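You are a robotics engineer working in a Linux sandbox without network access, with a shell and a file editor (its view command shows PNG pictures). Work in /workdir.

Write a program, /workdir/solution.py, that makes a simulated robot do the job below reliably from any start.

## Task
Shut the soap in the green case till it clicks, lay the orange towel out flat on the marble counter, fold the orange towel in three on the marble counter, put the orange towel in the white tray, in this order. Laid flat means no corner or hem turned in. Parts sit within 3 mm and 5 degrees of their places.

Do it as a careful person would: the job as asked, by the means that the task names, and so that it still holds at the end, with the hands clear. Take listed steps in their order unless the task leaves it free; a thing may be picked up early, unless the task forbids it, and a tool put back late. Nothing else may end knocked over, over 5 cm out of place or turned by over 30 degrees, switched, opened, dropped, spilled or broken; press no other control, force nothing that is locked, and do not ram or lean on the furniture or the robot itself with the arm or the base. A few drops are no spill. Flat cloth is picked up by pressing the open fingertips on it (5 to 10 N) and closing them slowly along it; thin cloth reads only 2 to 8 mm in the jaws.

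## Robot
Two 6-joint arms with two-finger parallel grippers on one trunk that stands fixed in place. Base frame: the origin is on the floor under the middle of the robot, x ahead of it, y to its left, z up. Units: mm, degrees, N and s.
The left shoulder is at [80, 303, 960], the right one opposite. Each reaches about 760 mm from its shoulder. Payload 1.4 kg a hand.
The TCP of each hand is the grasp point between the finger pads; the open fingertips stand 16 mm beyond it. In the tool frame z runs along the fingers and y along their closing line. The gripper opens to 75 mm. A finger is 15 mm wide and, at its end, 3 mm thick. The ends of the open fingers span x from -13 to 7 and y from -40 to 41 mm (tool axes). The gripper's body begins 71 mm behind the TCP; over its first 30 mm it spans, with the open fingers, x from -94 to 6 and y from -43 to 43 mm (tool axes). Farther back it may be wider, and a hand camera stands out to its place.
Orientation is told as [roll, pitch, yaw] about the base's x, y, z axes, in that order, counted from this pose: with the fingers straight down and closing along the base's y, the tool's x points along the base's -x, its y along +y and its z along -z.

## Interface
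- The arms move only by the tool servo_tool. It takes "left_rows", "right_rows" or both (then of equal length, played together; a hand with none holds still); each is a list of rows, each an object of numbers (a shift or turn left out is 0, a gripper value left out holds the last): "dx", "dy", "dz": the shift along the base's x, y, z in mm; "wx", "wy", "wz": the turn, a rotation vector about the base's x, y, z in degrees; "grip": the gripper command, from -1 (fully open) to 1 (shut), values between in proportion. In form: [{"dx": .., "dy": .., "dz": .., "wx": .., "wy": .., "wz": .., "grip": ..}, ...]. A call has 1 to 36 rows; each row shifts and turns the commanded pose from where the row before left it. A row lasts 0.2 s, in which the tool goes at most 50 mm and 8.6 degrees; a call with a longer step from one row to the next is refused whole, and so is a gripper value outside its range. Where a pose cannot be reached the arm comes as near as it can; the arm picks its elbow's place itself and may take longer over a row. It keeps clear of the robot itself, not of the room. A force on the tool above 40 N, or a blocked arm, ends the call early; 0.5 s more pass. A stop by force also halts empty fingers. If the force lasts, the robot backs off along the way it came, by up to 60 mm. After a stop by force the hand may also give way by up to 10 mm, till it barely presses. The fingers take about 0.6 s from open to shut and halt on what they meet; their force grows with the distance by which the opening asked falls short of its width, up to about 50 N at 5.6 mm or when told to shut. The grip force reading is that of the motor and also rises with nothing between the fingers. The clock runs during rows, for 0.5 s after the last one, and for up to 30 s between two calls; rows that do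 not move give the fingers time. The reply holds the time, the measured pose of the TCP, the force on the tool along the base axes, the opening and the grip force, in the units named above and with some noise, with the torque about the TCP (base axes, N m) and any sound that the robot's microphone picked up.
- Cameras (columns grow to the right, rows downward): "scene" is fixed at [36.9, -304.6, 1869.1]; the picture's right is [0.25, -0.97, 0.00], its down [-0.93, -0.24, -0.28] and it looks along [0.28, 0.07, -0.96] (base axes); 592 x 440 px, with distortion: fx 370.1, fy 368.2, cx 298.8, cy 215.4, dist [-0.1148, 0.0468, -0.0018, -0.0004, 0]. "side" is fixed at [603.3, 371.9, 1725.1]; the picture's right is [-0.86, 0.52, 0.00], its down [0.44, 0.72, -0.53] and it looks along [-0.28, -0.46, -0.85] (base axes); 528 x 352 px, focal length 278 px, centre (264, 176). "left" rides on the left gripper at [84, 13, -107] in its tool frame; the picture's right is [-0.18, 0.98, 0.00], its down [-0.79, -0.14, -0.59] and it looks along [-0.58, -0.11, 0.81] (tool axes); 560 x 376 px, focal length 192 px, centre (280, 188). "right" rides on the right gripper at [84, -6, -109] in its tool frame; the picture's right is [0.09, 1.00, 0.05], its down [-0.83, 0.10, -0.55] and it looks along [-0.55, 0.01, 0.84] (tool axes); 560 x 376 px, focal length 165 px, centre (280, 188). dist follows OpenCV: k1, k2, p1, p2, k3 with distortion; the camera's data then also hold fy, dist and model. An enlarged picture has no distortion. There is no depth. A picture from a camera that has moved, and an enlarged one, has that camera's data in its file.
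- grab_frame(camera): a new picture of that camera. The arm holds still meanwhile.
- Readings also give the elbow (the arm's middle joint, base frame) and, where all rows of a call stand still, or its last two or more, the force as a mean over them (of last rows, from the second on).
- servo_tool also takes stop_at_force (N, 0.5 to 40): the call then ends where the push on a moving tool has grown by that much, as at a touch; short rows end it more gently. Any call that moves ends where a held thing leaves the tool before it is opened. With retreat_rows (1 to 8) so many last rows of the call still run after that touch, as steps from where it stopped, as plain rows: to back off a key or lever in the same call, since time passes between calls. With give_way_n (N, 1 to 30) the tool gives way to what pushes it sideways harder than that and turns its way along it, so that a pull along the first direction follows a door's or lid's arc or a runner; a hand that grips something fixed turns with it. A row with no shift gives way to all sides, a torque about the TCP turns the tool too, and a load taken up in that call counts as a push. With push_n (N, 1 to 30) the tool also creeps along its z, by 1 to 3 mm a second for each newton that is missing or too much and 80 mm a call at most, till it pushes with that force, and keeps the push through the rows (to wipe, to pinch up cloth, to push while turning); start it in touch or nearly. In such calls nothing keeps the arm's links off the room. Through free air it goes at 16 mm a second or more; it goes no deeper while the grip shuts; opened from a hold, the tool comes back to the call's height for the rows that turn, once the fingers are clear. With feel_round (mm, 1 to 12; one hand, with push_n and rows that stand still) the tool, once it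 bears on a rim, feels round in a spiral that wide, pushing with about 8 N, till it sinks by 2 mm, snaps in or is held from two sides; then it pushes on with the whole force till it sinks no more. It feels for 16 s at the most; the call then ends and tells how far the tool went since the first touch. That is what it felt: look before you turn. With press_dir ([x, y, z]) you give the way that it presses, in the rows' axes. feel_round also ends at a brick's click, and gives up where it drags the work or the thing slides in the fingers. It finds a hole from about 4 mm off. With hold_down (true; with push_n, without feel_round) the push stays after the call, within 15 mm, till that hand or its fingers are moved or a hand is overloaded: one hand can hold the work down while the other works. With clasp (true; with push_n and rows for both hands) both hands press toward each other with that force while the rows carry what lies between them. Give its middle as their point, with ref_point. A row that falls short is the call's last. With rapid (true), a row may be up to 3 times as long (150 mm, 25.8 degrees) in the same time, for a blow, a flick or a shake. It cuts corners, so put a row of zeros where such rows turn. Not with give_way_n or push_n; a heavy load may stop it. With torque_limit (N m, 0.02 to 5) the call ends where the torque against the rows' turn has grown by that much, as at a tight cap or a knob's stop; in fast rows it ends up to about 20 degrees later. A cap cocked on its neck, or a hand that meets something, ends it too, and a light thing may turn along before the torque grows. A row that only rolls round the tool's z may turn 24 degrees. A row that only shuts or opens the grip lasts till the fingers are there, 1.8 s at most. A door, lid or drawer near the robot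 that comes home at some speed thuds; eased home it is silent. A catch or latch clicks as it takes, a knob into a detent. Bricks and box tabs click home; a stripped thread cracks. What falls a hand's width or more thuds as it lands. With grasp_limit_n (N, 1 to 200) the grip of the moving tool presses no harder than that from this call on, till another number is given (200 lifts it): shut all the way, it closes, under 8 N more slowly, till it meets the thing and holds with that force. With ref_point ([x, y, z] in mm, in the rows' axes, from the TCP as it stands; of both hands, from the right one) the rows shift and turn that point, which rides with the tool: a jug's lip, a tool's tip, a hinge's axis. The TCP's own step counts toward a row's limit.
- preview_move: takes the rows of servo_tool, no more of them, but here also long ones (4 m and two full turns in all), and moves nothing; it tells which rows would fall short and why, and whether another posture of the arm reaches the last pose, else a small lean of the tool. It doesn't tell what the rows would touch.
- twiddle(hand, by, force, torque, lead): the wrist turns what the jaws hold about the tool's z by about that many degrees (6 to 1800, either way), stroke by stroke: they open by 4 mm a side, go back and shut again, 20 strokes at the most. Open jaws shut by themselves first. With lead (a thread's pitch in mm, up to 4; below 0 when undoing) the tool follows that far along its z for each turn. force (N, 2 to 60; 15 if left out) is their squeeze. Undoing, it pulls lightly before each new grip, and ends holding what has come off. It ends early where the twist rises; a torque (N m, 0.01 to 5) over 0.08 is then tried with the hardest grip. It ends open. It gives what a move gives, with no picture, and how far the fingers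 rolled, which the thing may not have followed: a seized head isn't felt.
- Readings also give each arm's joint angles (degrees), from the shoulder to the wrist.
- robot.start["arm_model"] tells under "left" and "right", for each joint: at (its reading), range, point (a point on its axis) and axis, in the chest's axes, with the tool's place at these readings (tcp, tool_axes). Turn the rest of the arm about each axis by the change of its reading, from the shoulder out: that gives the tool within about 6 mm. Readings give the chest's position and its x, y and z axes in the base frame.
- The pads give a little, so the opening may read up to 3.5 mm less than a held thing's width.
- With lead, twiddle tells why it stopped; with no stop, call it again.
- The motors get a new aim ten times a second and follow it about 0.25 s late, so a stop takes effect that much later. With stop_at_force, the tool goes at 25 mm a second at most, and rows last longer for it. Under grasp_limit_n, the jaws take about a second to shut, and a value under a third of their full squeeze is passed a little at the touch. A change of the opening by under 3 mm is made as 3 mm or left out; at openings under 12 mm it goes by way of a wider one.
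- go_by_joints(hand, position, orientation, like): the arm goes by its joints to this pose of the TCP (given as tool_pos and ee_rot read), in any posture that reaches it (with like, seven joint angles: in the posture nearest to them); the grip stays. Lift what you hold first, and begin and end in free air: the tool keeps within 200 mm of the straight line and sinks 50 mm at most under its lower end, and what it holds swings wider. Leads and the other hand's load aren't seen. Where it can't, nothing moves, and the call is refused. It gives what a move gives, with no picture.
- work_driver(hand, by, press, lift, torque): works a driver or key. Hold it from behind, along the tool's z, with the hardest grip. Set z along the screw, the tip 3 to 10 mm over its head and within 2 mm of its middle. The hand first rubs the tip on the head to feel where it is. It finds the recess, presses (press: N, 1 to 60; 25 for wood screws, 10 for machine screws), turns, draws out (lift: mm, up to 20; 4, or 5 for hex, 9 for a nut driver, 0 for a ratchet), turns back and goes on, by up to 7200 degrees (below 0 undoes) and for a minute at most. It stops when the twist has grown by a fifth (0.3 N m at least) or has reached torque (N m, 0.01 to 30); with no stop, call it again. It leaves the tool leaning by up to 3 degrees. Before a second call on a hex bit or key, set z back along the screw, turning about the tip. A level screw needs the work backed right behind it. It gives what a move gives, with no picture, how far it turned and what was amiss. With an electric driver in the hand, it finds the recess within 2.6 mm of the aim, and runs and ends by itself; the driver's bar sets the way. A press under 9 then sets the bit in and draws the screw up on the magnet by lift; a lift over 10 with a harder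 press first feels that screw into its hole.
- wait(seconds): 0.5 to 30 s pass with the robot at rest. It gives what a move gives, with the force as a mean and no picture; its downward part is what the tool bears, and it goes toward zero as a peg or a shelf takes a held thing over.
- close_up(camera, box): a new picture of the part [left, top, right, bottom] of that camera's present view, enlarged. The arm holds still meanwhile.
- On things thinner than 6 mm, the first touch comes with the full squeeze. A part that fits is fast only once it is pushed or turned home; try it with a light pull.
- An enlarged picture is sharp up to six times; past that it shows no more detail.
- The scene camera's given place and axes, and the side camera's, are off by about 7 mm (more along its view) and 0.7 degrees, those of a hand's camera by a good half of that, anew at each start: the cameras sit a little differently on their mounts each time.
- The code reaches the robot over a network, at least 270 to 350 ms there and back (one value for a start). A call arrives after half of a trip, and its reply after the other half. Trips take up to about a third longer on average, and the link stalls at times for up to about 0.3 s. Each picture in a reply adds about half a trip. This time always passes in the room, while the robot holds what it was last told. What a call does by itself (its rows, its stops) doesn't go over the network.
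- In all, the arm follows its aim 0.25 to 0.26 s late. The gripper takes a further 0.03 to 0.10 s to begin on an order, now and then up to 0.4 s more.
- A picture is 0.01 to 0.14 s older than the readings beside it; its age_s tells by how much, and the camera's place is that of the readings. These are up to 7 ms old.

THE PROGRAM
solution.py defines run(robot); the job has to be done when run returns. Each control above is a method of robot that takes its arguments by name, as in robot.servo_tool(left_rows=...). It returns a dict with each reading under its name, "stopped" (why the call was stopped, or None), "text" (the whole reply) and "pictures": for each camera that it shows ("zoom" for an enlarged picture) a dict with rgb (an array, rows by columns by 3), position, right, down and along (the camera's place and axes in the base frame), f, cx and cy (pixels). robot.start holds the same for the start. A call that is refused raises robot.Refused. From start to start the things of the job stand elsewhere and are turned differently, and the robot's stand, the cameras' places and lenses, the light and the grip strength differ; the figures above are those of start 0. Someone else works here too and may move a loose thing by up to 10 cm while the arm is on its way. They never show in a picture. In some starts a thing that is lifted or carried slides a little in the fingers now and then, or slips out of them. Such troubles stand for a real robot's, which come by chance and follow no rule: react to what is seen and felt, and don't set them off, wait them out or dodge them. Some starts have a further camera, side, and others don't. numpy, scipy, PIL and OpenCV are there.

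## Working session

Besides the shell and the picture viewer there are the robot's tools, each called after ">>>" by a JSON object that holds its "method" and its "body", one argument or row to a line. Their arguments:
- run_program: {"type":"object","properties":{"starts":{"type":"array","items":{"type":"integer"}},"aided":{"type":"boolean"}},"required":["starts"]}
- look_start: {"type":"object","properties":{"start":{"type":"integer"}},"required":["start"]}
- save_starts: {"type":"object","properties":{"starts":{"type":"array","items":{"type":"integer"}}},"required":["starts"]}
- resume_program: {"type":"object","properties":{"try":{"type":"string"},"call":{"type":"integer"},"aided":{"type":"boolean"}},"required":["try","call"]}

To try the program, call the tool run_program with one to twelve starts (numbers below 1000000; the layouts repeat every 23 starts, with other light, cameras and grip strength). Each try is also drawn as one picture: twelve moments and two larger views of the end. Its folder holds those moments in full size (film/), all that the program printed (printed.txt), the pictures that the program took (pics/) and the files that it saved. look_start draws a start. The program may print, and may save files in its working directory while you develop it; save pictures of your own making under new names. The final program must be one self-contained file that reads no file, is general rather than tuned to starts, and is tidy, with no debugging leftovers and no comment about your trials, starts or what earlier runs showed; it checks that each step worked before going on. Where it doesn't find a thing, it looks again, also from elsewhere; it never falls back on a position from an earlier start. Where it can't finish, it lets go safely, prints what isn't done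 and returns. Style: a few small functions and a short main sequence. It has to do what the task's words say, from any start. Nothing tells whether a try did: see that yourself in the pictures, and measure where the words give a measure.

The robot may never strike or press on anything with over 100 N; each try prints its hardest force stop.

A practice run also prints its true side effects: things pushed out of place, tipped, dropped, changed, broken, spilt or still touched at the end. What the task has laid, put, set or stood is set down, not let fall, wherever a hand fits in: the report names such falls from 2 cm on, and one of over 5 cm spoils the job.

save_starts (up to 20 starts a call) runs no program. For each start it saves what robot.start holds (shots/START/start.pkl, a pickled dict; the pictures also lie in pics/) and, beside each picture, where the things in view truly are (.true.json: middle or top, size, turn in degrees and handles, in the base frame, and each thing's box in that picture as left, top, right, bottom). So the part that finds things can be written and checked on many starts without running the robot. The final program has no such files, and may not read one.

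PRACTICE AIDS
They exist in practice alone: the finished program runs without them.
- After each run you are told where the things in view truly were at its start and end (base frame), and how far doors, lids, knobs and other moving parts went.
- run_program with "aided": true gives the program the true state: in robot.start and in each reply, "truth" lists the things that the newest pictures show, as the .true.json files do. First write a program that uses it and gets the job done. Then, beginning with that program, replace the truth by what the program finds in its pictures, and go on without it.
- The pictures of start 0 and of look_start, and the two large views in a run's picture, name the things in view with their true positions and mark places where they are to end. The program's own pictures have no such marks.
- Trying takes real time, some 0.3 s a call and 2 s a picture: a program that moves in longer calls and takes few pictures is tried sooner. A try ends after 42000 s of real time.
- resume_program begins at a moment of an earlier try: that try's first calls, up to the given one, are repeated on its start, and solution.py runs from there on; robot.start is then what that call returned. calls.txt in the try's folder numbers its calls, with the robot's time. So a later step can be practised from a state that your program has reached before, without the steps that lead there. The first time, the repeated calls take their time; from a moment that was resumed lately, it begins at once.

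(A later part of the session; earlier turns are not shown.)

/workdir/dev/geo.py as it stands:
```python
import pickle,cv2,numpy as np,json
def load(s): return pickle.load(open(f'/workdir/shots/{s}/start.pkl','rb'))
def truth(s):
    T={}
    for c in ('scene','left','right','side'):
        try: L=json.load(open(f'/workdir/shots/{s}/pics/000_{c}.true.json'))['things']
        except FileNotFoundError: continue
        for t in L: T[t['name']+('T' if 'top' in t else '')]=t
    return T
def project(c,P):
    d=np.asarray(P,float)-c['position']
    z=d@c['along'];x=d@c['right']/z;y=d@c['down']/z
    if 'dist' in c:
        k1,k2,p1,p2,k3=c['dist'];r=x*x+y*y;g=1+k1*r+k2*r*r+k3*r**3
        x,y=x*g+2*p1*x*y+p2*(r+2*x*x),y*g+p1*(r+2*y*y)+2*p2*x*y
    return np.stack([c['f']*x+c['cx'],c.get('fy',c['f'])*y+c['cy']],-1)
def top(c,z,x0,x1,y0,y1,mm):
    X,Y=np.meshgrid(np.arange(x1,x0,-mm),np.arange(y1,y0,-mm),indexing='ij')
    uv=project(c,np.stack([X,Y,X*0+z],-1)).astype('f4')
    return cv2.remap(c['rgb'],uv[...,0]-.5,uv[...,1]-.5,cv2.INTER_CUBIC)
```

```bash
cd /workdir && mkdir -p src && cat > src/a_arm.py <<'E'
import cv2
import numpy as np
from scipy import ndimage, optimize
from scipy.spatial.transform import Rotation

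UP = np.array([0.0, 0.0, 1.0])
DOWN = np.diag([-1.0, 1.0, -1.0])            # tool axes with the fingers straight down
TIP = 16.0                                   # the fingertips stand this far beyond the TCP
UPPER_ARM, FOREARM, WRIST, ELBOW_KINK = 264.0, 252.2, 74.0, 13.76
WRIST_TO_TCP = np.array([44.0, 0.0, 166.3])
LOW = np.array([-140.0, -80.0, 30.0, -84.0, -84.0, -114.0])     # usable joint ranges
HIGH = np.array([140.0, 112.0, 165.0, 86.0, 84.0, 114.0])
FRICTION = np.array([0.28, 0.8, 0.6, 0.55, 0.5, 0.38])          # how far each joint trails its command


class Failed(Exception):
    """A step could not be done."""


# ---------------------------------------------------------------- geometry and arms

def rot(vector):
    return Rotation.from_rotvec(vector, degrees=True).as_matrix()


def rotvec(matrix):
    return Rotation.from_matrix(matrix).as_rotvec(degrees=True)


def unit(vector):
    return np.asarray(vector, float) / max(np.linalg.norm(vector), 1e-9)


def heading(vector):
    return np.degrees(np.arctan2(vector[1], vector[0]))


def toward(degrees):
    return np.array([np.cos(np.radians(degrees)), np.sin(np.radians(degrees)), 0.0])


def tool_axes(yaw, lean=0.0, lean_heading=0.0):
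    """Fingers down and turned by yaw, then leaning so that they point toward lean_heading."""
    return rot(toward(lean_heading - 90) * lean) @ rot(UP * yaw) @ DOWN


class Arm:
    """One arm: its kinematics, and moves that make up for the friction in its joints."""

    def __init__(self, robot, side):
        self.robot, self.side, self.reply = robot, side, robot.start
        self.base = np.array([60.0, 300.0 if side == "left" else -300.0, 960.0])
        self.bias = np.zeros(6)
        self.sounds = []
        self.resync()

    def resync(self):
        self.goal = self.sent = self.pose()
        self.aim = self.joints(*self.goal)
        self.lead = np.zeros(6)

    def pose(self):
        turn = Rotation.from_euler("xyz", self.reply[self.side + "_ee_rot"], degrees=True)
        return np.array(self.reply[self.side + "_tool_pos"]), turn.as_matrix() @ DOWN

    def width(self):
        return self.reply[self.side + "_gripper_width"]

    def joints(self, place, axes):
        wrist = place - axes @ WRIST_TO_TCP - self.base
        local = rot(-UP * heading(wrist)) @ axes
        pitch, swing = np.arctan2(local[0, 2], -local[2, 2]), np.arcsin(np.clip(local[1, 2], -1, 1))
        out, up = np.hypot(*wrist[:2]) - 20 - WRIST * np.sin(pitch), wrist[2] + WRIST * np.cos(pitch)
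        span = np.hypot(out, up)
        bend = np.arccos(np.clip((span**2 - UPPER_ARM**2 - FOREARM**2) / (2 * UPPER_ARM * FOREARM), -1, 1))
        shoulder = np.arctan2(out, up) - np.arctan2(FOREARM * np.sin(bend), UPPER_ARM + FOREARM * np.cos(bend))
        shoulder, bend, pitch, swing = np.degrees([shoulder, bend, pitch, swing])
        roll = heading((rot([-swing, 0, 0]) @ rot([0, pitch, 0]) @ local @ DOWN)[:, 0])
        elbow = bend + ELBOW_KINK
        return np.array([heading(wrist), shoulder, elbow, 180 - pitch - shoulder - elbow, swing, roll])

    def forward(self, joints):
        turn, shoulder, elbow, wrist, swing, roll = joints
        angles = np.radians([shoulder, shoulder + elbow - ELBOW_KINK, shoulder + elbow + wrist])
        links = np.array([UPPER_ARM, FOREARM, WRIST])
        axes = (rot(UP * turn) @ rot([0, shoulder + elbow + wrist - 180, 0])
                @ rot([swing, 0, 0]) @ rot(UP * roll) @ DOWN)
        place = self.base + toward(turn) * (20 + links @ np.sin(angles)) + UP * (links @ np.cos(angles))
        return place + axes @ WRIST_TO_TCP, axes

    def slack(self, place, axes):
        """Degrees left to the nearest joint limit; negative out of reach."""
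        joints = self.joints(place, axes)
        return min((joints - LOW).min(), (HIGH - joints).min())

    def rows_to(self, joints, grip=None):
        place, axes = self.forward(joints + self.lead + self.bias)
        step = np.r_[place - self.sent[0], rotvec(axes @ self.sent[1].T)]
        count = int(max(np.linalg.norm(step[:3]) / 49, np.linalg.norm(step[3:]) / 8.5)) + 1
        row = dict(zip(("dx", "dy", "dz", "wx", "wy", "wz"), map(float, step / count)))
        if grip is not None:
            row["grip"] = grip
        self.sent = place, axes
        return [row] * count

    def line(self, place, axes=None, speed=200.0):
        """Rows for a straight move from the last goal."""
        start, start_axes = self.goal
        axes = start_axes if axes is None else axes
        shift, turn = place - start, rotvec(axes @ start_axes.T)
        count = int(max(np.linalg.norm(shift) / (0.2 * speed), np.linalg.norm(turn) / 7)) + 1
        self.goal = np.array(place, float), axes
        return self.through([self.joints(start + shift * s, rot(turn * s) @ start_axes)
                             for s in np.arange(1, count + 1) / count])

    def through(self, postures):
        rows = []
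        for joints in np.clip(postures, LOW - 1, HIGH + 1):
            self.lead = np.clip(self.lead + 8 * (joints - self.aim), -FRICTION, FRICTION)
            self.aim = joints
            rows += self.rows_to(joints)
        return rows

    def play(self, rows, **options):
        """Runs the rows; tells whether they ran to their end."""
        for first in range(0, len(rows), 36):
            self.reply = self.robot.servo_tool(**{self.side + "_rows": rows[first:first + 36]}, **options)
            if self.reply["stopped"]:
                print("stopped:", self.reply["stopped"])
                self.resync()
                return False
        return True

    def move(self, place, axes=None, speed=200.0):
        return self.play(self.line(place, axes, speed))

    def settle(self, within=1.0, tries=4):
        """Nudges the joints until the tool reads as being at its goal."""
        for _ in range(tries):
            if np.linalg.norm(self.pose()[0] - self.goal[0]) < within:
                return
            error = self.aim - self.joints(*self.pose())
            lagging = error * self.lead > 0
            self.bias += np.where(lagging, 0.8, 0.3) * error
            self.lead = np.where(np.abs(error) > 0.1, np.sign(error) * FRICTION * np.where(lagging, 1, .8), self.lead)
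            self.play(self.rows_to(self.aim) + [{}])

    def jaws(self, width, rows=1, **options):
        """Opens or shuts the fingers to this width, in so many steps."""
        widths = np.linspace(self.width(), width, rows + 1)[1:]
        return self.play([{"grip": float(np.clip(1 - w / 37.5, -1, 1))} for w in widths], **options)
E
cat > dev/dbg.py <<'E'
import numpy as np,cv2,pickle,time
from geo import project
np.set_printoptions(suppress=True,linewidth=200,precision=1)
def things(r):
    T={}
    for t in r.get('truth',[]): T[t['name']+('T' if 'top' in t else '')]=t
    return T
def zoom(robot,P,mm,cam='scene',cams=None):
    c=(cams or robot.start['pictures'])[cam];u,v=project(c,P);h=mm*c['f']/np.linalg.norm(c['position']-P)
    H,W=c['rgb'].shape[:2]
    return robot.close_up(camera=cam,box=[float(max(0,u-h)),float(max(0,v-h)),float(min(W,u+h)),float(min(H,v+h))])
def extra(r): return {k:v for k,v in r.items() if not k.startswith(('left','right','chest','stopped')) and k not in('text','truth','pictures','time_s','arm_model') and v}
def log(a,tag=''):
    p,R=a.pose()
    print(tag,'t',a.reply['time_s'],'goal',a.goal[0],'err',p-a.goal[0],'F',a.reply.get(a.side+'_mean force',a.reply[a.side+'_contact_force']),'w',a.width(),extra(a.reply) or '')
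def tw(r):
    t=things(r).get('orange towel')
    if t: print('   towel',np.array(t['own_corners']).astype(int).tolist(),t['lies_open'],t['top_z'])
    return t
E
cat > dev/mont.py <<'E'
import sys,glob,cv2,numpy as np
# usage: mont.py 'glob' cols width [indices]
f=sorted(glob.glob(sys.argv[1]));cols=int(sys.argv[2]);w=int(sys.argv[3])
if len(sys.argv)>4: f=eval('list(np.array(f)[%s])'%sys.argv[4])
ims=[]
h=None
for x in f:
    i=cv2.imread(x);h=h or int(w*i.shape[0]/i.shape[1]);s=min(w/i.shape[1],h/i.shape[0])
    i=cv2.resize(i,None,fx=s,fy=s,interpolation=cv2.INTER_AREA if s<1 else cv2.INTER_CUBIC)[:h,:w];o=np.zeros((h,w,3),'u1');o[:i.shape[0],:i.shape[1]]=i
    p=x.split('/');n=[q for q in p if 'start' in q];cv2.putText(o,(n[0].split('start')[1]+' ' if n else '')+p[-1][:-4],(3,14),0,.5,(255,0,0),1);ims.append(o)
while len(ims)%cols: ims.append(ims[0]*0)
cv2.imwrite('/workdir/v/a.png',np.vstack([np.hstack(ims[i:i+cols]) for i in range(0,len(ims),cols)]));print(len(f))
E
cat > solution.py <<'E'
import sys; sys.path[:0]=['/workdir/dev','/workdir/src']
from a_arm import *
from dbg import *
def run(robot):
    T=things(robot.start);a=Arm(robot,'right');z=T['marble counterT']['top'][2]
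    C=np.array(T['orange towel']['own_corners']);mid=np.array(T['orange towel']['centre'])
    spot=np.array([410,-230,z])
    def snap(tag,P=None):
        log(a,tag);tw(zoom(robot,spot+[0,-80,60] if P is None else P,240));zoom(robot,spot+[0,-80,60] if P is None else P,240,'side');robot.grab_frame(camera='right')
    p=C[0]+unit(mid-C[0])*22;p[2]=z+TIP
    R=tool_axes(20)
    a.move(p+UP*100,R);a.jaws(35);log(a,'above');a.move(p+UP*15);log(a);a.settle();log(a)
    a.move(p-UP*14,speed=40);snap('press')
    a.jaws(0,8);log(a,'shut')
    a.move(p+UP*80,speed=80);snap('lift')
    a.move(p+UP*370,tool_axes(20,40,0),speed=100);snap('high')
    a.move(np.array([420,-420,z+340]),speed=100)
    a.move(np.array([400,-60,z+40]),tool_axes(20),speed=100);snap('laid')
    a.jaws(40);a.move(a.goal[0]+UP*150);a.move(np.array([200,-620,1000]),tool_axes(-60));snap('end')
E
```

```text
(no output)
```

>>> {"method": "run_program", "body": {
  "starts": [1],
  "aided": true
}}

```text
start 1: the program ran to its end; ended at 49 s after 31 calls; force stops 0; side effects: none; picture: runs/007_start1/film.png
truly, at the start (base frame, mm): green soap case middle [397.0, 104.0, 773.0], turned 7.0 degrees; small soap cake middle [306.0, 69.0, 775.0], turned 83.0 degrees; soap case lid middle [517.0, 72.0, 772.0], turned -123.0 degrees; orange towel middle [493.0, -447.0, 776.0], its own corners [[440.0, -370.0, 761.0], [573.0, -432.0, 761.0], [657.0, -418.0, 764.0], [407.0, -536.0, 764.0]], 33% lying open; marble counter top [404.0, 146.0, 758.0], turned -84.0 degrees; white tray top [416.0, 310.0, 762.0], turned 5.0 degrees; white tray middle [416.0, 310.0, 770.0], turned 5.0 degrees; tablet middle [540.0, -227.0, 764.0], turned -32.0 degrees; tablet middle [564.0, -189.0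, 764.0], turned -32.0 degrees; blue face flannel middle [534.0, 552.0, 763.0], its own corners [[514.0, 460.0, 761.0], [515.0, 462.0, 766.0], [483.0, 626.0, 766.0], [480.0, 626.0, 761.0]], 56% lying open; tablet counting tray middle [581.0, -199.0, 763.0], turned -122.0 degrees; tablet middle [574.0, -248.0, 764.0], turned -32.0 degrees; tablet middle [588.0, -151.0, 764.0], turned -32.0 degrees; tablet middle [598.0, -210.0, 764.0], turned -32.0 degrees; soap board middle [406.0, 117.0, 761.0], turned 1.0 degrees; comb middle [588.0, 367.0, 760.0], turned -86.0 degrees
truly, at the end (base frame, mm): green soap case middle [397.0, 104.0, 773.0], turned 7.0 degrees; small soap cake middle [306.0, 69.0, 775.0], turned 83.0 degrees; soap case lid middle [517.0, 72.0, 772.0], turned -123.0 degrees; orange towel middle [489.0, -441.0, 775.0], its own corners [[430.0, -360.0, 761.0], [571.0, -435.0, 761.0], [650.0, -405.0, 761.0], [407.0, -536.0, 764.0]], 34% lying open; marble counter top [404.0, 146.0, 758.0], turned -84.0 degrees; white tray top [416.0, 310.0, 762.0], turned 5.0 degrees; white tray middle [416.0, 310.0, 770.0], turned 5.0 degrees; grey face flannel middle [478.0, -635.0, 763.0], its own corners [[585.0, -663.0, 761.0], [584.0, -662.0, 766.0], [389.0, -692.0, 766.0], [389.0, -696.0, 761.0]], 55% lying open; blue face flannel middle [534.0, 552.0, 763.0], its own corners [[514.0, 460.0, 761.0], [515.0, 462.0, 766.0], [483.0, 626.0, 766.0], [480.0, 626.0, 761.0]], 56% lying open; comb middle [588.0, 367.0, 760.0], turned -86.0 degrees; soap board middle [406.0, 117.0, 761.0], turned 1.0 degrees; top tablet drawer middle [349.0, 357.0, 576.0], slid to 64.0 (shut 0.0, open 380.0); toothbrush middle [666.0, 387.0, 766.0], turned -80.0 degrees; crusher lever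 middle [619.0, 136.0, 902.0], turned to 80.0 degrees (shut 0.0, open 80.0)
truly, parts that move: top tablet drawer slides from 0 (shut) to 380 (open) mm: 64 at the start, 64 to 64 on the way, 64 at the end; top hearing drawer slides from 0 (shut) to 380 (open) mm: 0 at the start, 0 to 0 on the way, 0 at the end; crusher lever turns from 0 (shut) to 80 (open) degrees: 80 at the start, 80 to 80 on the way, 80 at the end
above t 3.9 goal [ 452.3 -387.9  874. ] err [-0.6 -1.4 -0.6] F [-3.26, 1.09, -0.08] w 35.0 
 t 5.4 goal [ 452.3 -387.9  789. ] err [-2.1 -1.5  2.1] F [3.2, 0.7, 2.8] w 35.0 
 t 10.7 goal [ 452.3 -387.9  789. ] err [ 0.5 -1.3 -0.5] F [4.6, -0.7, -0.5] w 35.0 
press t 12.4 goal [ 452.3 -387.9  760. ] err [ 0.4 -1.4 18.6] F [-5.6, 1.7, 12.1] w 35.0 
   towel [[442, -367, 761], [575, -437, 761], [656, -414, 764], [407, -536, 764]] 0.33 811.0
shut t 21.9 goal [ 452.3 -387.9  760. ] err [ 4.7 -6.5 17.8] F [-3.2, 0.63, 10.69] w 0.0 
lift t 24.0 goal [ 452.3 -387.9  854. ] err [-0.6 -4.  -3.6] F [5.8, -0.5, -3.4] w 0.0 
   towel [[430, -360, 761], [571, -435, 761], [650, -405, 761], [407, -536, 764]] 0.34 810.0
high t 29.6 goal [ 452.3 -387.9 1144. ] err [ 2.4 -1.5 -2.8] F [-2.6, 1.6, -6.3] w 0.0 
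   towel [[430, -360, 761], [571, -435, 761], [650, -405, 761], [407, -536, 764]] 0.34 810.0
laid t 38.6 goal [400. -60. 798.] err [ 0.3  1.7 -2.3] F [-9.7, -6.3, 0.9] w 0.0 
   towel [[430, -360, 761], [571, -435, 761], [650, -405, 761], [407, -536, 764]] 0.34 810.0
end t 47.2 goal [ 200. -620. 1000.] err [ 0.5 -0.6 -2.1] F [-5.1, 12.0, -6.5] w 40.0 
   towel [[430, -360, 761], [571, -435, 761], [650, -405, 761], [407, -536, 764]] 0.34 810.0
```

```bash
cd /workdir && python3 dev/mont.py 'runs/007*/pics/*.png' 3 520 4:
```

```text
15
```

View /workdir/v/a.png

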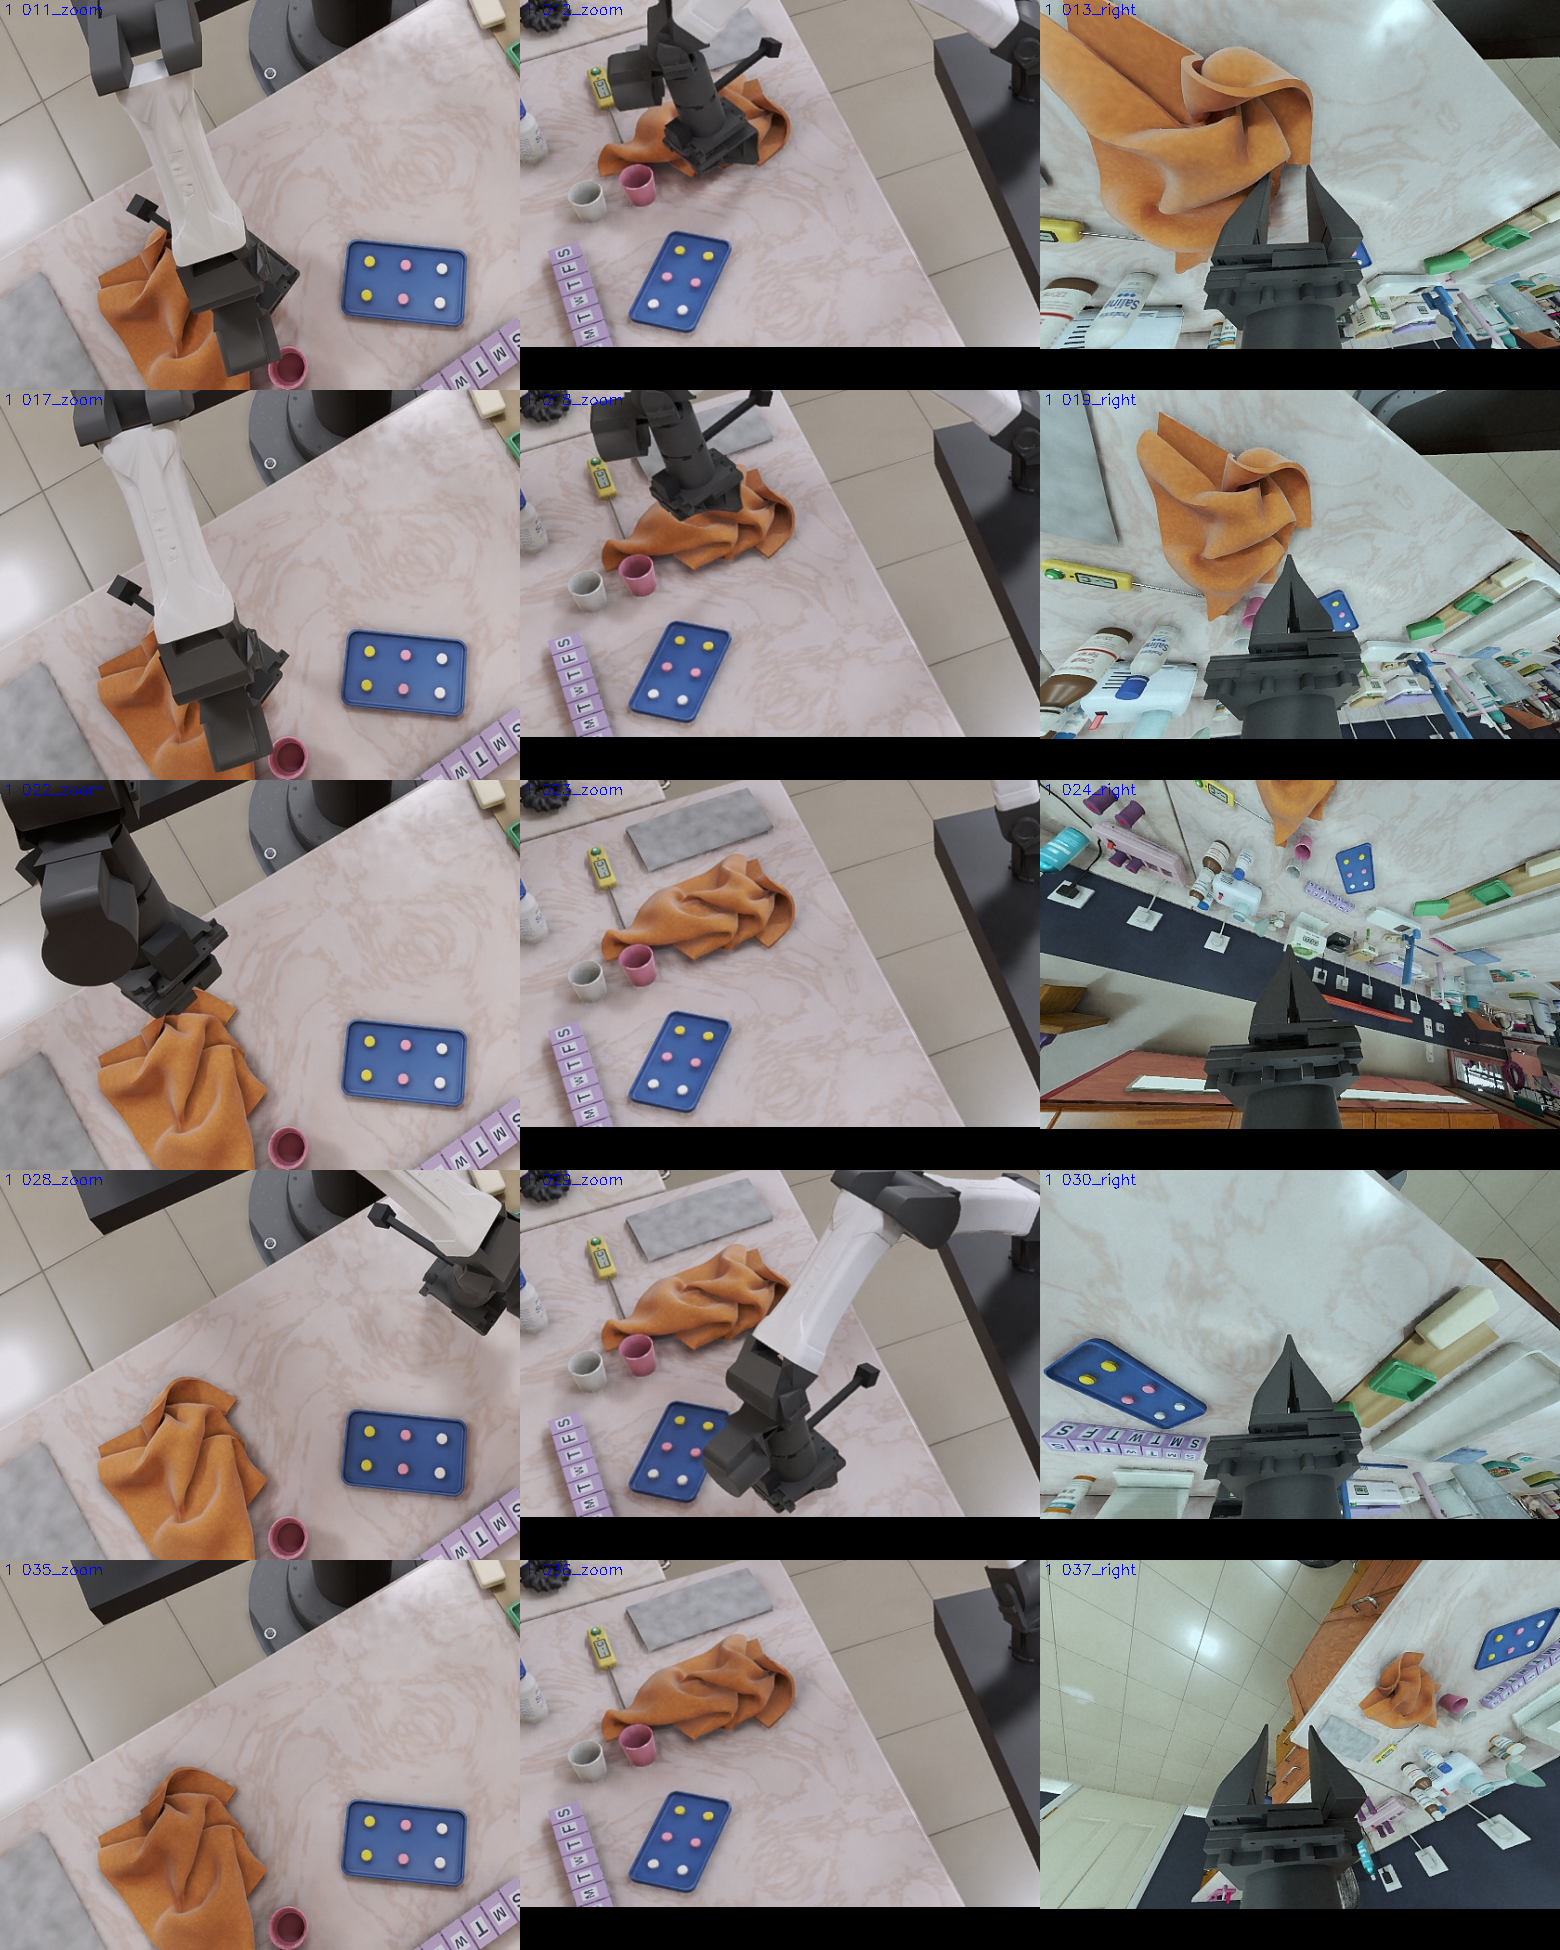

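```bash
cd /workdir && sed -i 's/p=C\[0\]+unit(mid-C\[0\])\*22/p=C[0]+toward(238)*24/; s/a.jaws(0,8)/a.play([{"dz":-.2,"grip":float(g)} for g in np.linspace(.2,1,7)]+[{"dz":.7},{"dz":.7},{}])/' solution.py
```

```text
(no output)
```

>>> {"method": "run_program", "body": {
  "starts": [1],
  "aided": true
}}

```text
start 1: the program ran to its end; ended at 41 s after 29 calls; force stops 0; side effects: none; picture: runs/008_start1/film.png
truly, at the start (base frame, mm): green soap case middle [397.0, 104.0, 773.0], turned 7.0 degrees; small soap cake middle [306.0, 69.0, 775.0], turned 83.0 degrees; soap case lid middle [517.0, 72.0, 772.0], turned -123.0 degrees; orange towel middle [493.0, -447.0, 776.0], its own corners [[440.0, -370.0, 761.0], [573.0, -432.0, 761.0], [657.0, -418.0, 764.0], [407.0, -536.0, 764.0]], 33% lying open; marble counter top [404.0, 146.0, 758.0], turned -84.0 degrees; white tray top [416.0, 310.0, 762.0], turned 5.0 degrees; white tray middle [416.0, 310.0, 770.0], turned 5.0 degrees; tablet middle [540.0, -227.0, 764.0], turned -32.0 degrees; tablet middle [564.0, -189.0, 764.0], turned -32.0 degrees; blue face flannel middle [534.0, 552.0, 763.0], its own corners [[514.0, 460.0, 761.0], [515.0, 462.0, 766.0], [483.0, 626.0, 766.0], [480.0, 626.0, 761.0]], 56% lying open; tablet counting tray middle [581.0, -199.0, 763.0], turned -122.0 degrees; tablet middle [574.0, -248.0, 764.0], turned -32.0 degrees; tablet middle [588.0, -151.0, 764.0], turned -32.0 degrees; tablet middle [598.0, -210.0, 764.0], turned -32.0 degrees; soap board middle [406.0, 117.0, 761.0], turned 1.0 degrees; comb middle [588.0, 367.0, 760.0], turned -86.0 degrees
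truly, at the end (base frame, mm): green soap case middle [397.0, 104.0, 773.0], turned 7.0 degrees; small soap cake middle [306.0, 69.0, 775.0], turned 83.0 degrees; soap case lid middle [517.0, 72.0, 772.0], turned -123.0 degrees; orange towel middle [491.0, -444.0, 775.0], its own corners [[435.0, -364.0, 761.0], [573.0, -433.0, 761.0], [657.0, -418.0, 764.0], [407.0, -536.0, 764.0]], 33% lying open; marble counter top [404.0, 146.0, 758.0], turned -84.0 degrees; white tray top [416.0, 310.0, 762.0], turned 5.0 degrees; white tray middle [416.0, 310.0, 770.0], turned 5.0 degrees; grey face flannel middle [478.0, -635.0, 763.0], its own corners [[585.0, -663.0, 761.0], [584.0, -662.0, 766.0], [389.0, -692.0, 766.0], [389.0, -696.0, 761.0]], 55% lying open; blue face flannel middle [534.0, 552.0, 763.0], its own corners [[514.0, 460.0, 761.0], [515.0, 462.0, 766.0], [483.0, 626.0, 766.0], [480.0, 626.0, 761.0]], 56% lying open; comb middle [588.0, 367.0, 760.0], turned -86.0 degrees; soap board middle [406.0, 117.0, 761.0], turned 1.0 degrees; top tablet drawer middle [349.0, 357.0, 576.0], slid to 64.0 (shut 0.0, open 380.0); toothbrush middle [666.0, 387.0, 766.0], turned -80.0 degrees; crusher lever middle [619.0, 136.0, 902.0], turned to 80.0 degrees (shut 0.0, open 80.0)
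truly, parts that move: top tablet drawer slides from 0 (shut) to 380 (open) mm: 64 at the start, 64 to 64 on the way, 64 at the end; top hearing drawer slides from 0 (shut) to 380 (open) mm: 0 at the start, 0 to 0 on the way, 0 at the end; crusher lever turns from 0 (shut) to 80 (open) degrees: 80 at the start, 80 to 80 on the way, 80 at the end
above t 3.7 goal [ 427.3 -390.4  874. ] err [ 2.3 -2.2 -1.1] F [-1.49, 1.0, 0.16] w 35.0 
 t 5.1 goal [ 427.3 -390.4  789. ] err [-1.1 -1.8  1.6] F [1.6, 0.1, 3.3] w 35.0 
 t 7.7 goal [ 427.3 -390.4  789. ] err [ 0.8  0.3 -0.4] F [-4.2, 0.9, 1.4] w 35.0 
press t 9.4 goal [ 427.3 -390.4  760. ] err [ 0.9 -0.2 19.4] F [-4.8, 1.3, 12.4] w 34.8 
   towel [[441, -369, 761], [573, -433, 761], [657, -418, 764], [407, -536, 764]] 0.33 807.0
shut t 14.3 goal [ 427.3 -390.4  760. ] err [ 5.2 -8.  18.1] F [-1.7, 0.3, 11.5] w 0.0 
lift t 16.4 goal [ 427.3 -390.4  854. ] err [-1.  -3.4 -3.4] F [-1.3, 0.7, -4.8] w 0.0 
   towel [[435, -364, 761], [573, -433, 761], [657, -418, 764], [407, -536, 764]] 0.33 807.0
high t 21.9 goal [ 427.3 -390.4 1144. ] err [ 1.4 -0.6 -1.9] F [-2.7, 2.2, -6.0] w 0.0 
   towel [[435, -364, 761], [573, -433, 761], [657, -418, 764], [407, -536, 764]] 0.33 807.0
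laid t 30.7 goal [400. -60. 798.] err [ 0.9 -0.8 -3.7] F [-7.4, -6.8, 0.5] w 0.0 
   towel [[435, -364, 761], [573, -433, 761], [657, -418, 764], [407, -536, 764]] 0.33 807.0
end t 39.3 goal [ 200. -620. 1000.] err [ 2.1 -1.5 -3.7] F [-3.7, 10.2, -4.7] w 40.0 
   towel [[435, -364, 761], [573, -433, 761], [657, -418, 764], [407, -536, 764]] 0.33 807.0
```

```bash
cd /workdir && python3 dev/mont.py 'runs/008*/pics/*.png' 4 400 '[6,8,9,10,11,13,14,16]'
```

```text
8
```

View /workdir/v/a.png

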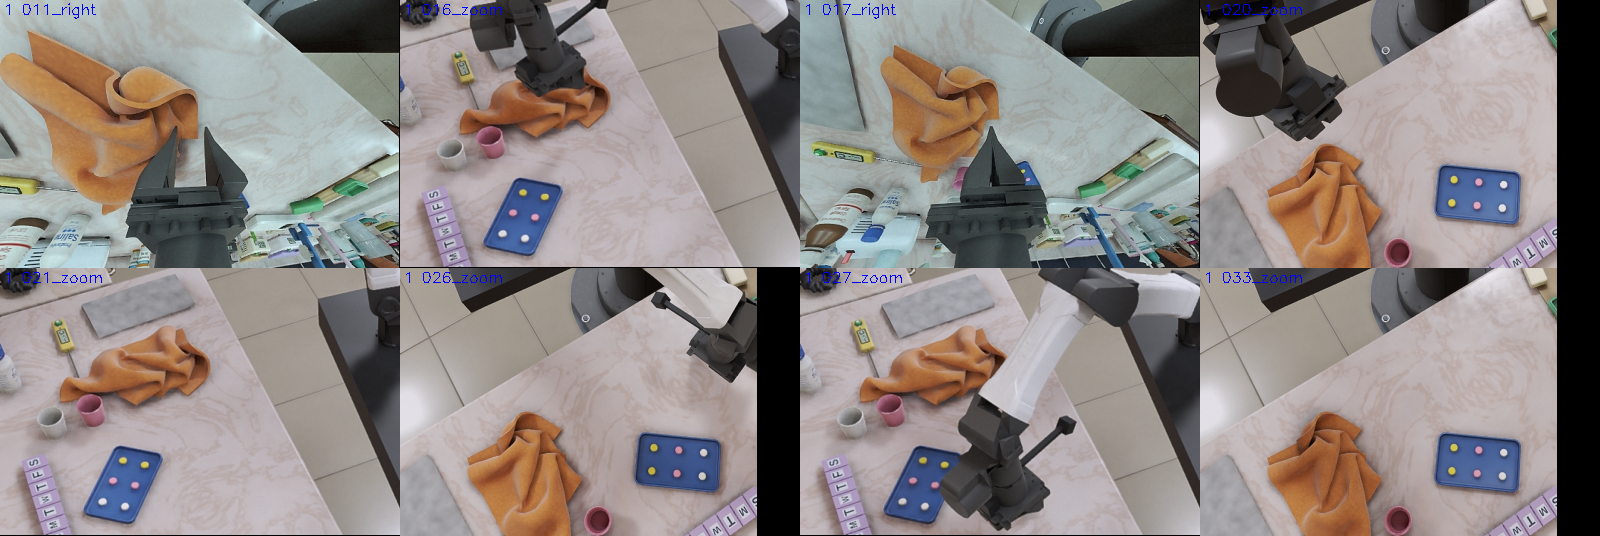

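```bash
cd /workdir && cat > solution.py <<'E'
import sys; sys.path[:0]=['/workdir/dev','/workdir/src']
from a_arm import *
from dbg import *
def run(robot):
    T=things(robot.start);a=Arm(robot,'right');z=T['marble counterT']['top'][2]
    C=np.array(T['orange towel']['own_corners']);mid=np.array(T['orange towel']['centre'])
    spot=np.array([410,-230,z])
    def snap(tag,P=None):
        log(a,tag);tw(zoom(robot,spot+[0,-80,60] if P is None else P,240));zoom(robot,spot+[0,-80,60] if P is None else P,300,'side');robot.grab_frame(camera='right')
    p=C[0]+toward(225)*45;p[2]=z+TIP
    R=tool_axes(-60)
    a.move(p+UP*100,R);a.jaws(60);a.move(p+UP*15);a.settle()
    a.move(p-UP*6,speed=40);snap('press')
    a.play([{"dz":-.2,"grip":float(g)} for g in np.linspace(-.5,1,10)]+[{"dz":1},{"dz":1},{}]);log(a,'shut')
    a.move(p+UP*80,speed=80);snap('lift')
    if a.width()<.3: return
    a.move(p+UP*400,tool_axes(-40,40,0),speed=100);snap('high',p+UP*200)
    a.move(np.array([420,-420,z+380]),speed=100)
    a.move(np.array([400,-60,z+40]),tool_axes(-20),speed=100);snap('laid')
    a.jaws(40);a.move(a.goal[0]+UP*150);a.move(np.array([200,-620,1000]),tool_axes(-60));snap('end')
E
```

```text
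(no output)
```

>>> {"method": "run_program", "body": {
  "starts": [1],
  "aided": true
}}

```text
start 1: the program ran to its end; ended at 47 s after 29 calls; force stops 0; side effects: none; picture: runs/009_start1/film.png
truly, at the start (base frame, mm): green soap case middle [397.0, 104.0, 773.0], turned 7.0 degrees; small soap cake middle [306.0, 69.0, 775.0], turned 83.0 degrees; soap case lid middle [517.0, 72.0, 772.0], turned -123.0 degrees; orange towel middle [493.0, -447.0, 776.0], its own corners [[440.0, -370.0, 761.0], [573.0, -432.0, 761.0], [657.0, -418.0, 764.0], [407.0, -536.0, 764.0]], 33% lying open; marble counter top [404.0, 146.0, 758.0], turned -84.0 degrees; white tray top [416.0, 310.0, 762.0], turned 5.0 degrees; white tray middle [416.0, 310.0, 770.0], turned 5.0 degrees; tablet middle [540.0, -227.0, 764.0], turned -32.0 degrees; tablet middle [564.0, -189.0, 764.0], turned -32.0 degrees; blue face flannel middle [534.0, 552.0, 763.0], its own corners [[514.0, 460.0, 761.0], [515.0, 462.0, 766.0], [483.0, 626.0, 766.0], [480.0, 626.0, 761.0]], 56% lying open; tablet counting tray middle [581.0, -199.0, 763.0], turned -122.0 degrees; tablet middle [574.0, -248.0, 764.0], turned -32.0 degrees; tablet middle [588.0, -151.0, 764.0], turned -32.0 degrees; tablet middle [598.0, -210.0, 764.0], turned -32.0 degrees; soap board middle [406.0, 117.0, 761.0], turned 1.0 degrees; comb middle [588.0, 367.0, 760.0], turned -86.0 degrees
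truly, at the end (base frame, mm): green soap case middle [397.0, 104.0, 773.0], turned 7.0 degrees; small soap cake middle [306.0, 69.0, 775.0], turned 83.0 degrees; soap case lid middle [517.0, 72.0, 772.0], turned -123.0 degrees; orange towel middle [465.0, -173.0, 777.0], its own corners [[399.0, -65.0, 766.0], [452.0, -305.0, 760.0], [533.0, -261.0, 761.0], [410.0, -244.0, 765.0]], 32% lying open; marble counter top [404.0, 146.0, 758.0], turned -84.0 degrees; white tray top [416.0, 310.0, 762.0], turned 5.0 degrees; white tray middle [416.0, 310.0, 770.0], turned 5.0 degrees; grey face flannel middle [478.0, -635.0, 763.0], its own corners [[585.0, -663.0, 761.0], [584.0, -662.0, 766.0], [389.0, -692.0, 766.0], [389.0, -696.0, 761.0]], 55% lying open; blue face flannel middle [534.0, 552.0, 763.0], its own corners [[514.0, 460.0, 761.0], [515.0, 462.0, 766.0], [483.0, 626.0, 766.0], [480.0, 626.0, 761.0]], 56% lying open; comb middle [588.0, 367.0, 760.0], turned -86.0 degrees; soap board middle [406.0, 117.0, 761.0], turned 1.0 degrees; top tablet drawer middle [349.0, 357.0, 576.0], slid to 64.0 (shut 0.0, open 380.0); toothbrush middle [666.0, 387.0, 766.0], turned -80.0 degrees; crusher lever middle [619.0, 136.0, 902.0], turned to 80.0 degrees (shut 0.0, open 80.0)
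truly, parts that move: top tablet drawer slides from 0 (shut) to 380 (open) mm: 64 at the start, 64 to 64 on the way, 64 at the end; crusher lever turns from 0 (shut) to 80 (open) degrees: 80 at the start, 80 to 80 on the way, 80 at the end; top hearing drawer slides from 0 (shut) to 380 (open) mm: 0 at the start, 0 to 0 on the way, 0 at the end
press t 9.5 goal [ 408.2 -401.8  768. ] err [1.9 0.4 7.6] F [-3.3, 0.9, 7.7] w 60.1 
   towel [[437, -370, 759], [573, -432, 761], [657, -418, 764], [407, -537, 764]] 0.33 808.0
shut t 19.6 goal [ 408.2 -401.8  768. ] err [1.9 1.6 7. ] F [-3.9, 0.5, 6.8] w 7.7 
lift t 21.7 goal [ 408.2 -401.8  854. ] err [ 2.7  0.7 -0.9] F [9.5, -2.7, -2.2] w 7.5 
   towel [[413, -383, 824], [561, -428, 762], [654, -416, 766], [394, -489, 772]] 0.26 882.0
high t 27.6 goal [ 408.2 -401.8 1174. ] err [ 1.9 -0.8 -7. ] F [-6.0, 5.3, -11.7] w 6.2 
   towel [[424, -382, 1134], [442, -442, 936], [526, -403, 920], [399, -481, 1066]] 0.14 1198.0
laid t 36.7 goal [400. -60. 798.] err [ 2.7  2.  -0.5] F [-10.1, -7.7, 1.1] w 5.9 
   towel [[399, -64, 768], [452, -305, 760], [533, -261, 761], [409, -244, 765]] 0.31 817.0
end t 45.5 goal [ 200. -620. 1000.] err [ 3.4 -2.8 -1.8] F [-4.0, 11.8, -7.1] w 39.8 
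   towel [[399, -65, 766], [452, -305, 760], [533, -261, 761], [410, -244, 765]] 0.32 814.0
```

```bash
cd /workdir && python3 dev/mont.py 'runs/009*/pics/*.png' 4 400 '6:18'
```

```text
12
```

View /workdir/v/a.png

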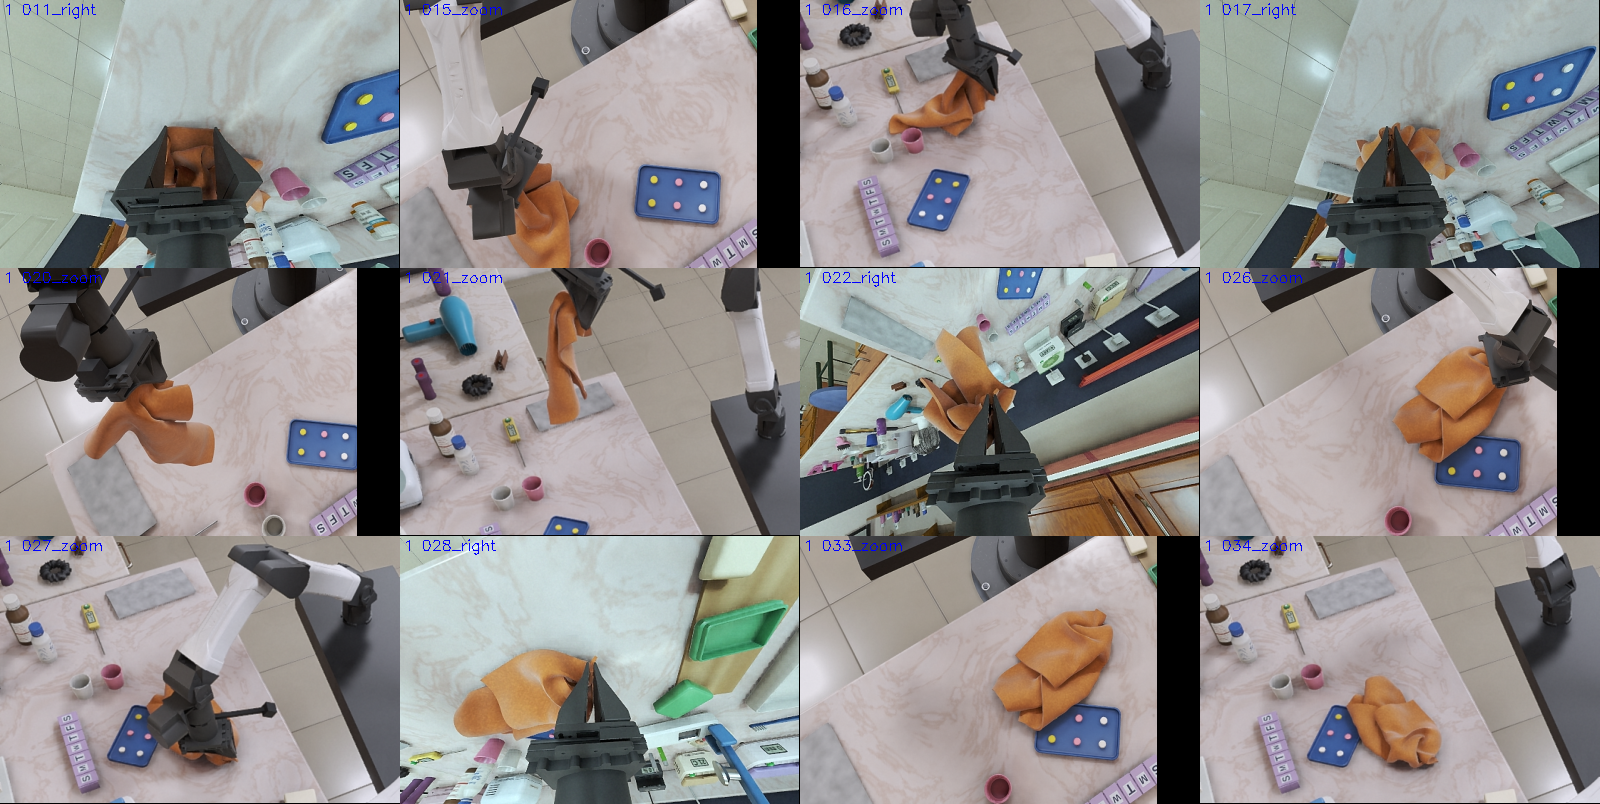

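```bash
cd /workdir && cat > solution.py <<'E'
import sys; sys.path[:0]=['/workdir/dev','/workdir/src']
from a_arm import *
from dbg import *
def run(robot):
    T=things(robot.start);a=Arm(robot,'right');z=T['marble counterT']['top'][2]
    C=np.array(T['orange towel']['own_corners']);mid=np.array(T['orange towel']['centre'])
    spot=np.array([410,-230,z])
    def snap(tag,P=None):
        log(a,tag);tw(zoom(robot,spot+[0,-80,60] if P is None else P,240));zoom(robot,spot+[0,-80,60] if P is None else P,300,'side');robot.grab_frame(camera='right')
    zoom(robot,mid+[20,0,0],150)
    for yaw,o in((-90,[0,-60,0]),(0,[50,0,0]),(80,[0,60,0])):
        a.move(mid+o+UP*110,tool_axes(yaw,10,-15));robot.close_up(camera='right',box=[110,0,450,228])
    p=C[1]+toward(218)*28;p[2]=z+TIP
    R=tool_axes(38,15,38)
    p=C[3]+toward(100)*28;p[2]=z+TIP
    R=tool_axes(-80)
    p=C[0]+toward(240)*28;p[2]=z+TIP
    R=tool_axes(-65)
    a.move(p+UP*100,R);a.jaws(30);a.move(p+UP*25);a.settle();robot.close_up(camera='right',box=[190,100,370,220])
    a.move(p-UP*6,speed=40);robot.close_up(camera='right',box=[190,100,370,220]);log(a)
    a.play([{"dz":(-1)**i*.6,"grip":float(g)} for i,g in enumerate(np.linspace(.3,1,6))]+[{}]);log(a,'shut');robot.close_up(camera='right',box=[190,100,370,220])
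    a.move(p+UP*80,speed=80);snap('lift')
    if a.width()<.3: return
    a.move(p+UP*400,tool_axes(-40,40,0),speed=100);snap('high',p+UP*200)
    a.move(np.array([400,-480,z+380]),speed=100)
    a.move(np.array([380,-30,z+40]),tool_axes(-20),speed=100);snap('laid')
    a.jaws(40);a.move(a.goal[0]+UP*150);a.move(np.array([200,-620,1000]),tool_axes(-60));snap('end')
E
```

```text
(no output)
```

>>> {"method": "run_program", "body": {
  "starts": [1],
  "aided": true
}}

```text
start 1: the program ran to its end; ended at 65 s after 38 calls; force stops 0; side effects: none; picture: runs/010_start1/film.png
truly, at the start (base frame, mm): green soap case middle [397.0, 104.0, 773.0], turned 7.0 degrees; small soap cake middle [306.0, 69.0, 775.0], turned 83.0 degrees; soap case lid middle [517.0, 72.0, 772.0], turned -123.0 degrees; orange towel middle [493.0, -447.0, 776.0], its own corners [[440.0, -370.0, 761.0], [573.0, -432.0, 761.0], [657.0, -418.0, 764.0], [407.0, -536.0, 764.0]], 33% lying open; marble counter top [404.0, 146.0, 758.0], turned -84.0 degrees; white tray top [416.0, 310.0, 762.0], turned 5.0 degrees; white tray middle [416.0, 310.0, 770.0], turned 5.0 degrees; tablet middle [540.0, -227.0, 764.0], turned -32.0 degrees; tablet middle [564.0, -189.0, 764.0], turned -32.0 degrees; blue face flannel middle [534.0, 552.0, 763.0], its own corners [[514.0, 460.0, 761.0], [515.0, 462.0, 766.0], [483.0, 626.0, 766.0], [480.0, 626.0, 761.0]], 56% lying open; tablet counting tray middle [581.0, -199.0, 763.0], turned -122.0 degrees; tablet middle [574.0, -248.0, 764.0], turned -32.0 degrees; tablet middle [588.0, -151.0, 764.0], turned -32.0 degrees; tablet middle [598.0, -210.0, 764.0], turned -32.0 degrees; soap board middle [406.0, 117.0, 761.0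], turned 1.0 degrees; comb middle [588.0, 367.0, 760.0], turned -86.0 degrees
truly, at the end (base frame, mm): green soap case middle [397.0, 104.0, 773.0], turned 7.0 degrees; small soap cake middle [306.0, 69.0, 775.0], turned 83.0 degrees; soap case lid middle [517.0, 72.0, 772.0], turned -123.0 degrees; orange towel middle [442.0, -150.0, 775.0], its own corners [[388.0, -50.0, 781.0], [387.0, -274.0, 760.0], [499.0, -285.0, 761.0], [393.0, -230.0, 767.0]], 33% lying open; marble counter top [404.0, 146.0, 758.0], turned -84.0 degrees; white tray top [416.0, 310.0, 762.0], turned 5.0 degrees; white tray middle [416.0, 310.0, 770.0], turned 5.0 degrees; blue face flannel middle [534.0, 552.0, 763.0], its own corners [[514.0, 460.0, 761.0], [515.0, 462.0, 766.0], [483.0, 626.0, 766.0], [480.0, 626.0, 761.0]], 56% lying open; grey face flannel middle [478.0, -635.0, 763.0], its own corners [[585.0, -663.0, 761.0], [584.0, -662.0, 766.0], [389.0, -692.0, 766.0], [389.0, -696.0, 761.0]], 55% lying open; comb middle [588.0, 367.0, 760.0], turned -86.0 degrees; soap board middle [406.0, 117.0, 761.0], turned 1.0 degrees; top tablet drawer middle [349.0, 357.0, 576.0], slid to 64.0 (shut 0.0, open 380.0); toothbrush middle [666.0, 387.0, 766.0], turned -80.0 degrees; crusher lever middle [619.0, 136.0, 902.0], turned to 80.0 degrees (shut 0.0, open 80.0)
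truly, parts that move: water thermometer power button slides from 0 (shut) to 3 (open) mm: -0 at the start, -0 to -0 on the way, -0 at the end; saturday lid turns from 0 (shut) to 115 (open) degrees: -0 at the start, -0 to -0 on the way, -0 at the end; top tablet drawer slides from 0 (shut) to 380 (open) mm: 64 at the start, 64 to 64 on the way, 64 at the end; crusher lever turns from 0 (shut) to 80 (open) degrees: 80 at the start, 80 to 80 on the way, 80 at the end; top hearing drawer slides from 0 (shut) to 380 (open) mm: 0 at the start, 0 to 0 on the way, 0 at the end
 t 27.7 goal [ 426.  -394.2  768. ] err [-0.5 -1.7  6.9] F [-2.3, 0.2, 6.9] w 29.5 
shut t 35.6 goal [ 426.  -394.2  768. ] err [ 0.1 -0.4  7. ] F [0.4, 0.8, 6.3] w 5.5 
lift t 38.2 goal [ 426.  -394.2  854. ] err [-1.1  0.1 -2.9] F [0.0, 0.3, -4.1] w 5.1 
   towel [[425, -376, 824], [564, -425, 761], [657, -418, 764], [407, -537, 764]] 0.3 870.0
high t 44.2 goal [ 426.  -394.2 1174. ] err [ 0.8 -0.7 -3.7] F [-7.9, 5.5, -12.7] w 4.8 
   towel [[447, -378, 1132], [463, -406, 919], [542, -379, 897], [451, -462, 996]] 0.13 1183.0
laid t 54.4 goal [380. -30. 798.] err [4.9 0.  4.8] F [-9.2, -8.3, 0.2] w 3.1 
   towel [[395, -54, 768], [387, -274, 760], [499, -285, 761], [392, -230, 767]] 0.32 817.0
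end t 63.2 goal [ 200. -620. 1000.] err [-3.  -2.4  1. ] F [-4.5, 10.8, -6.8] w 40.0 
   towel [[388, -50, 781], [387, -274, 760], [499, -285, 761], [393, -230, 767]] 0.33 811.0
```

```bash
cd /workdir && python3 dev/mont.py 'runs/010*/pics/*.png' 4 480 '4:'
```

```text
19
```

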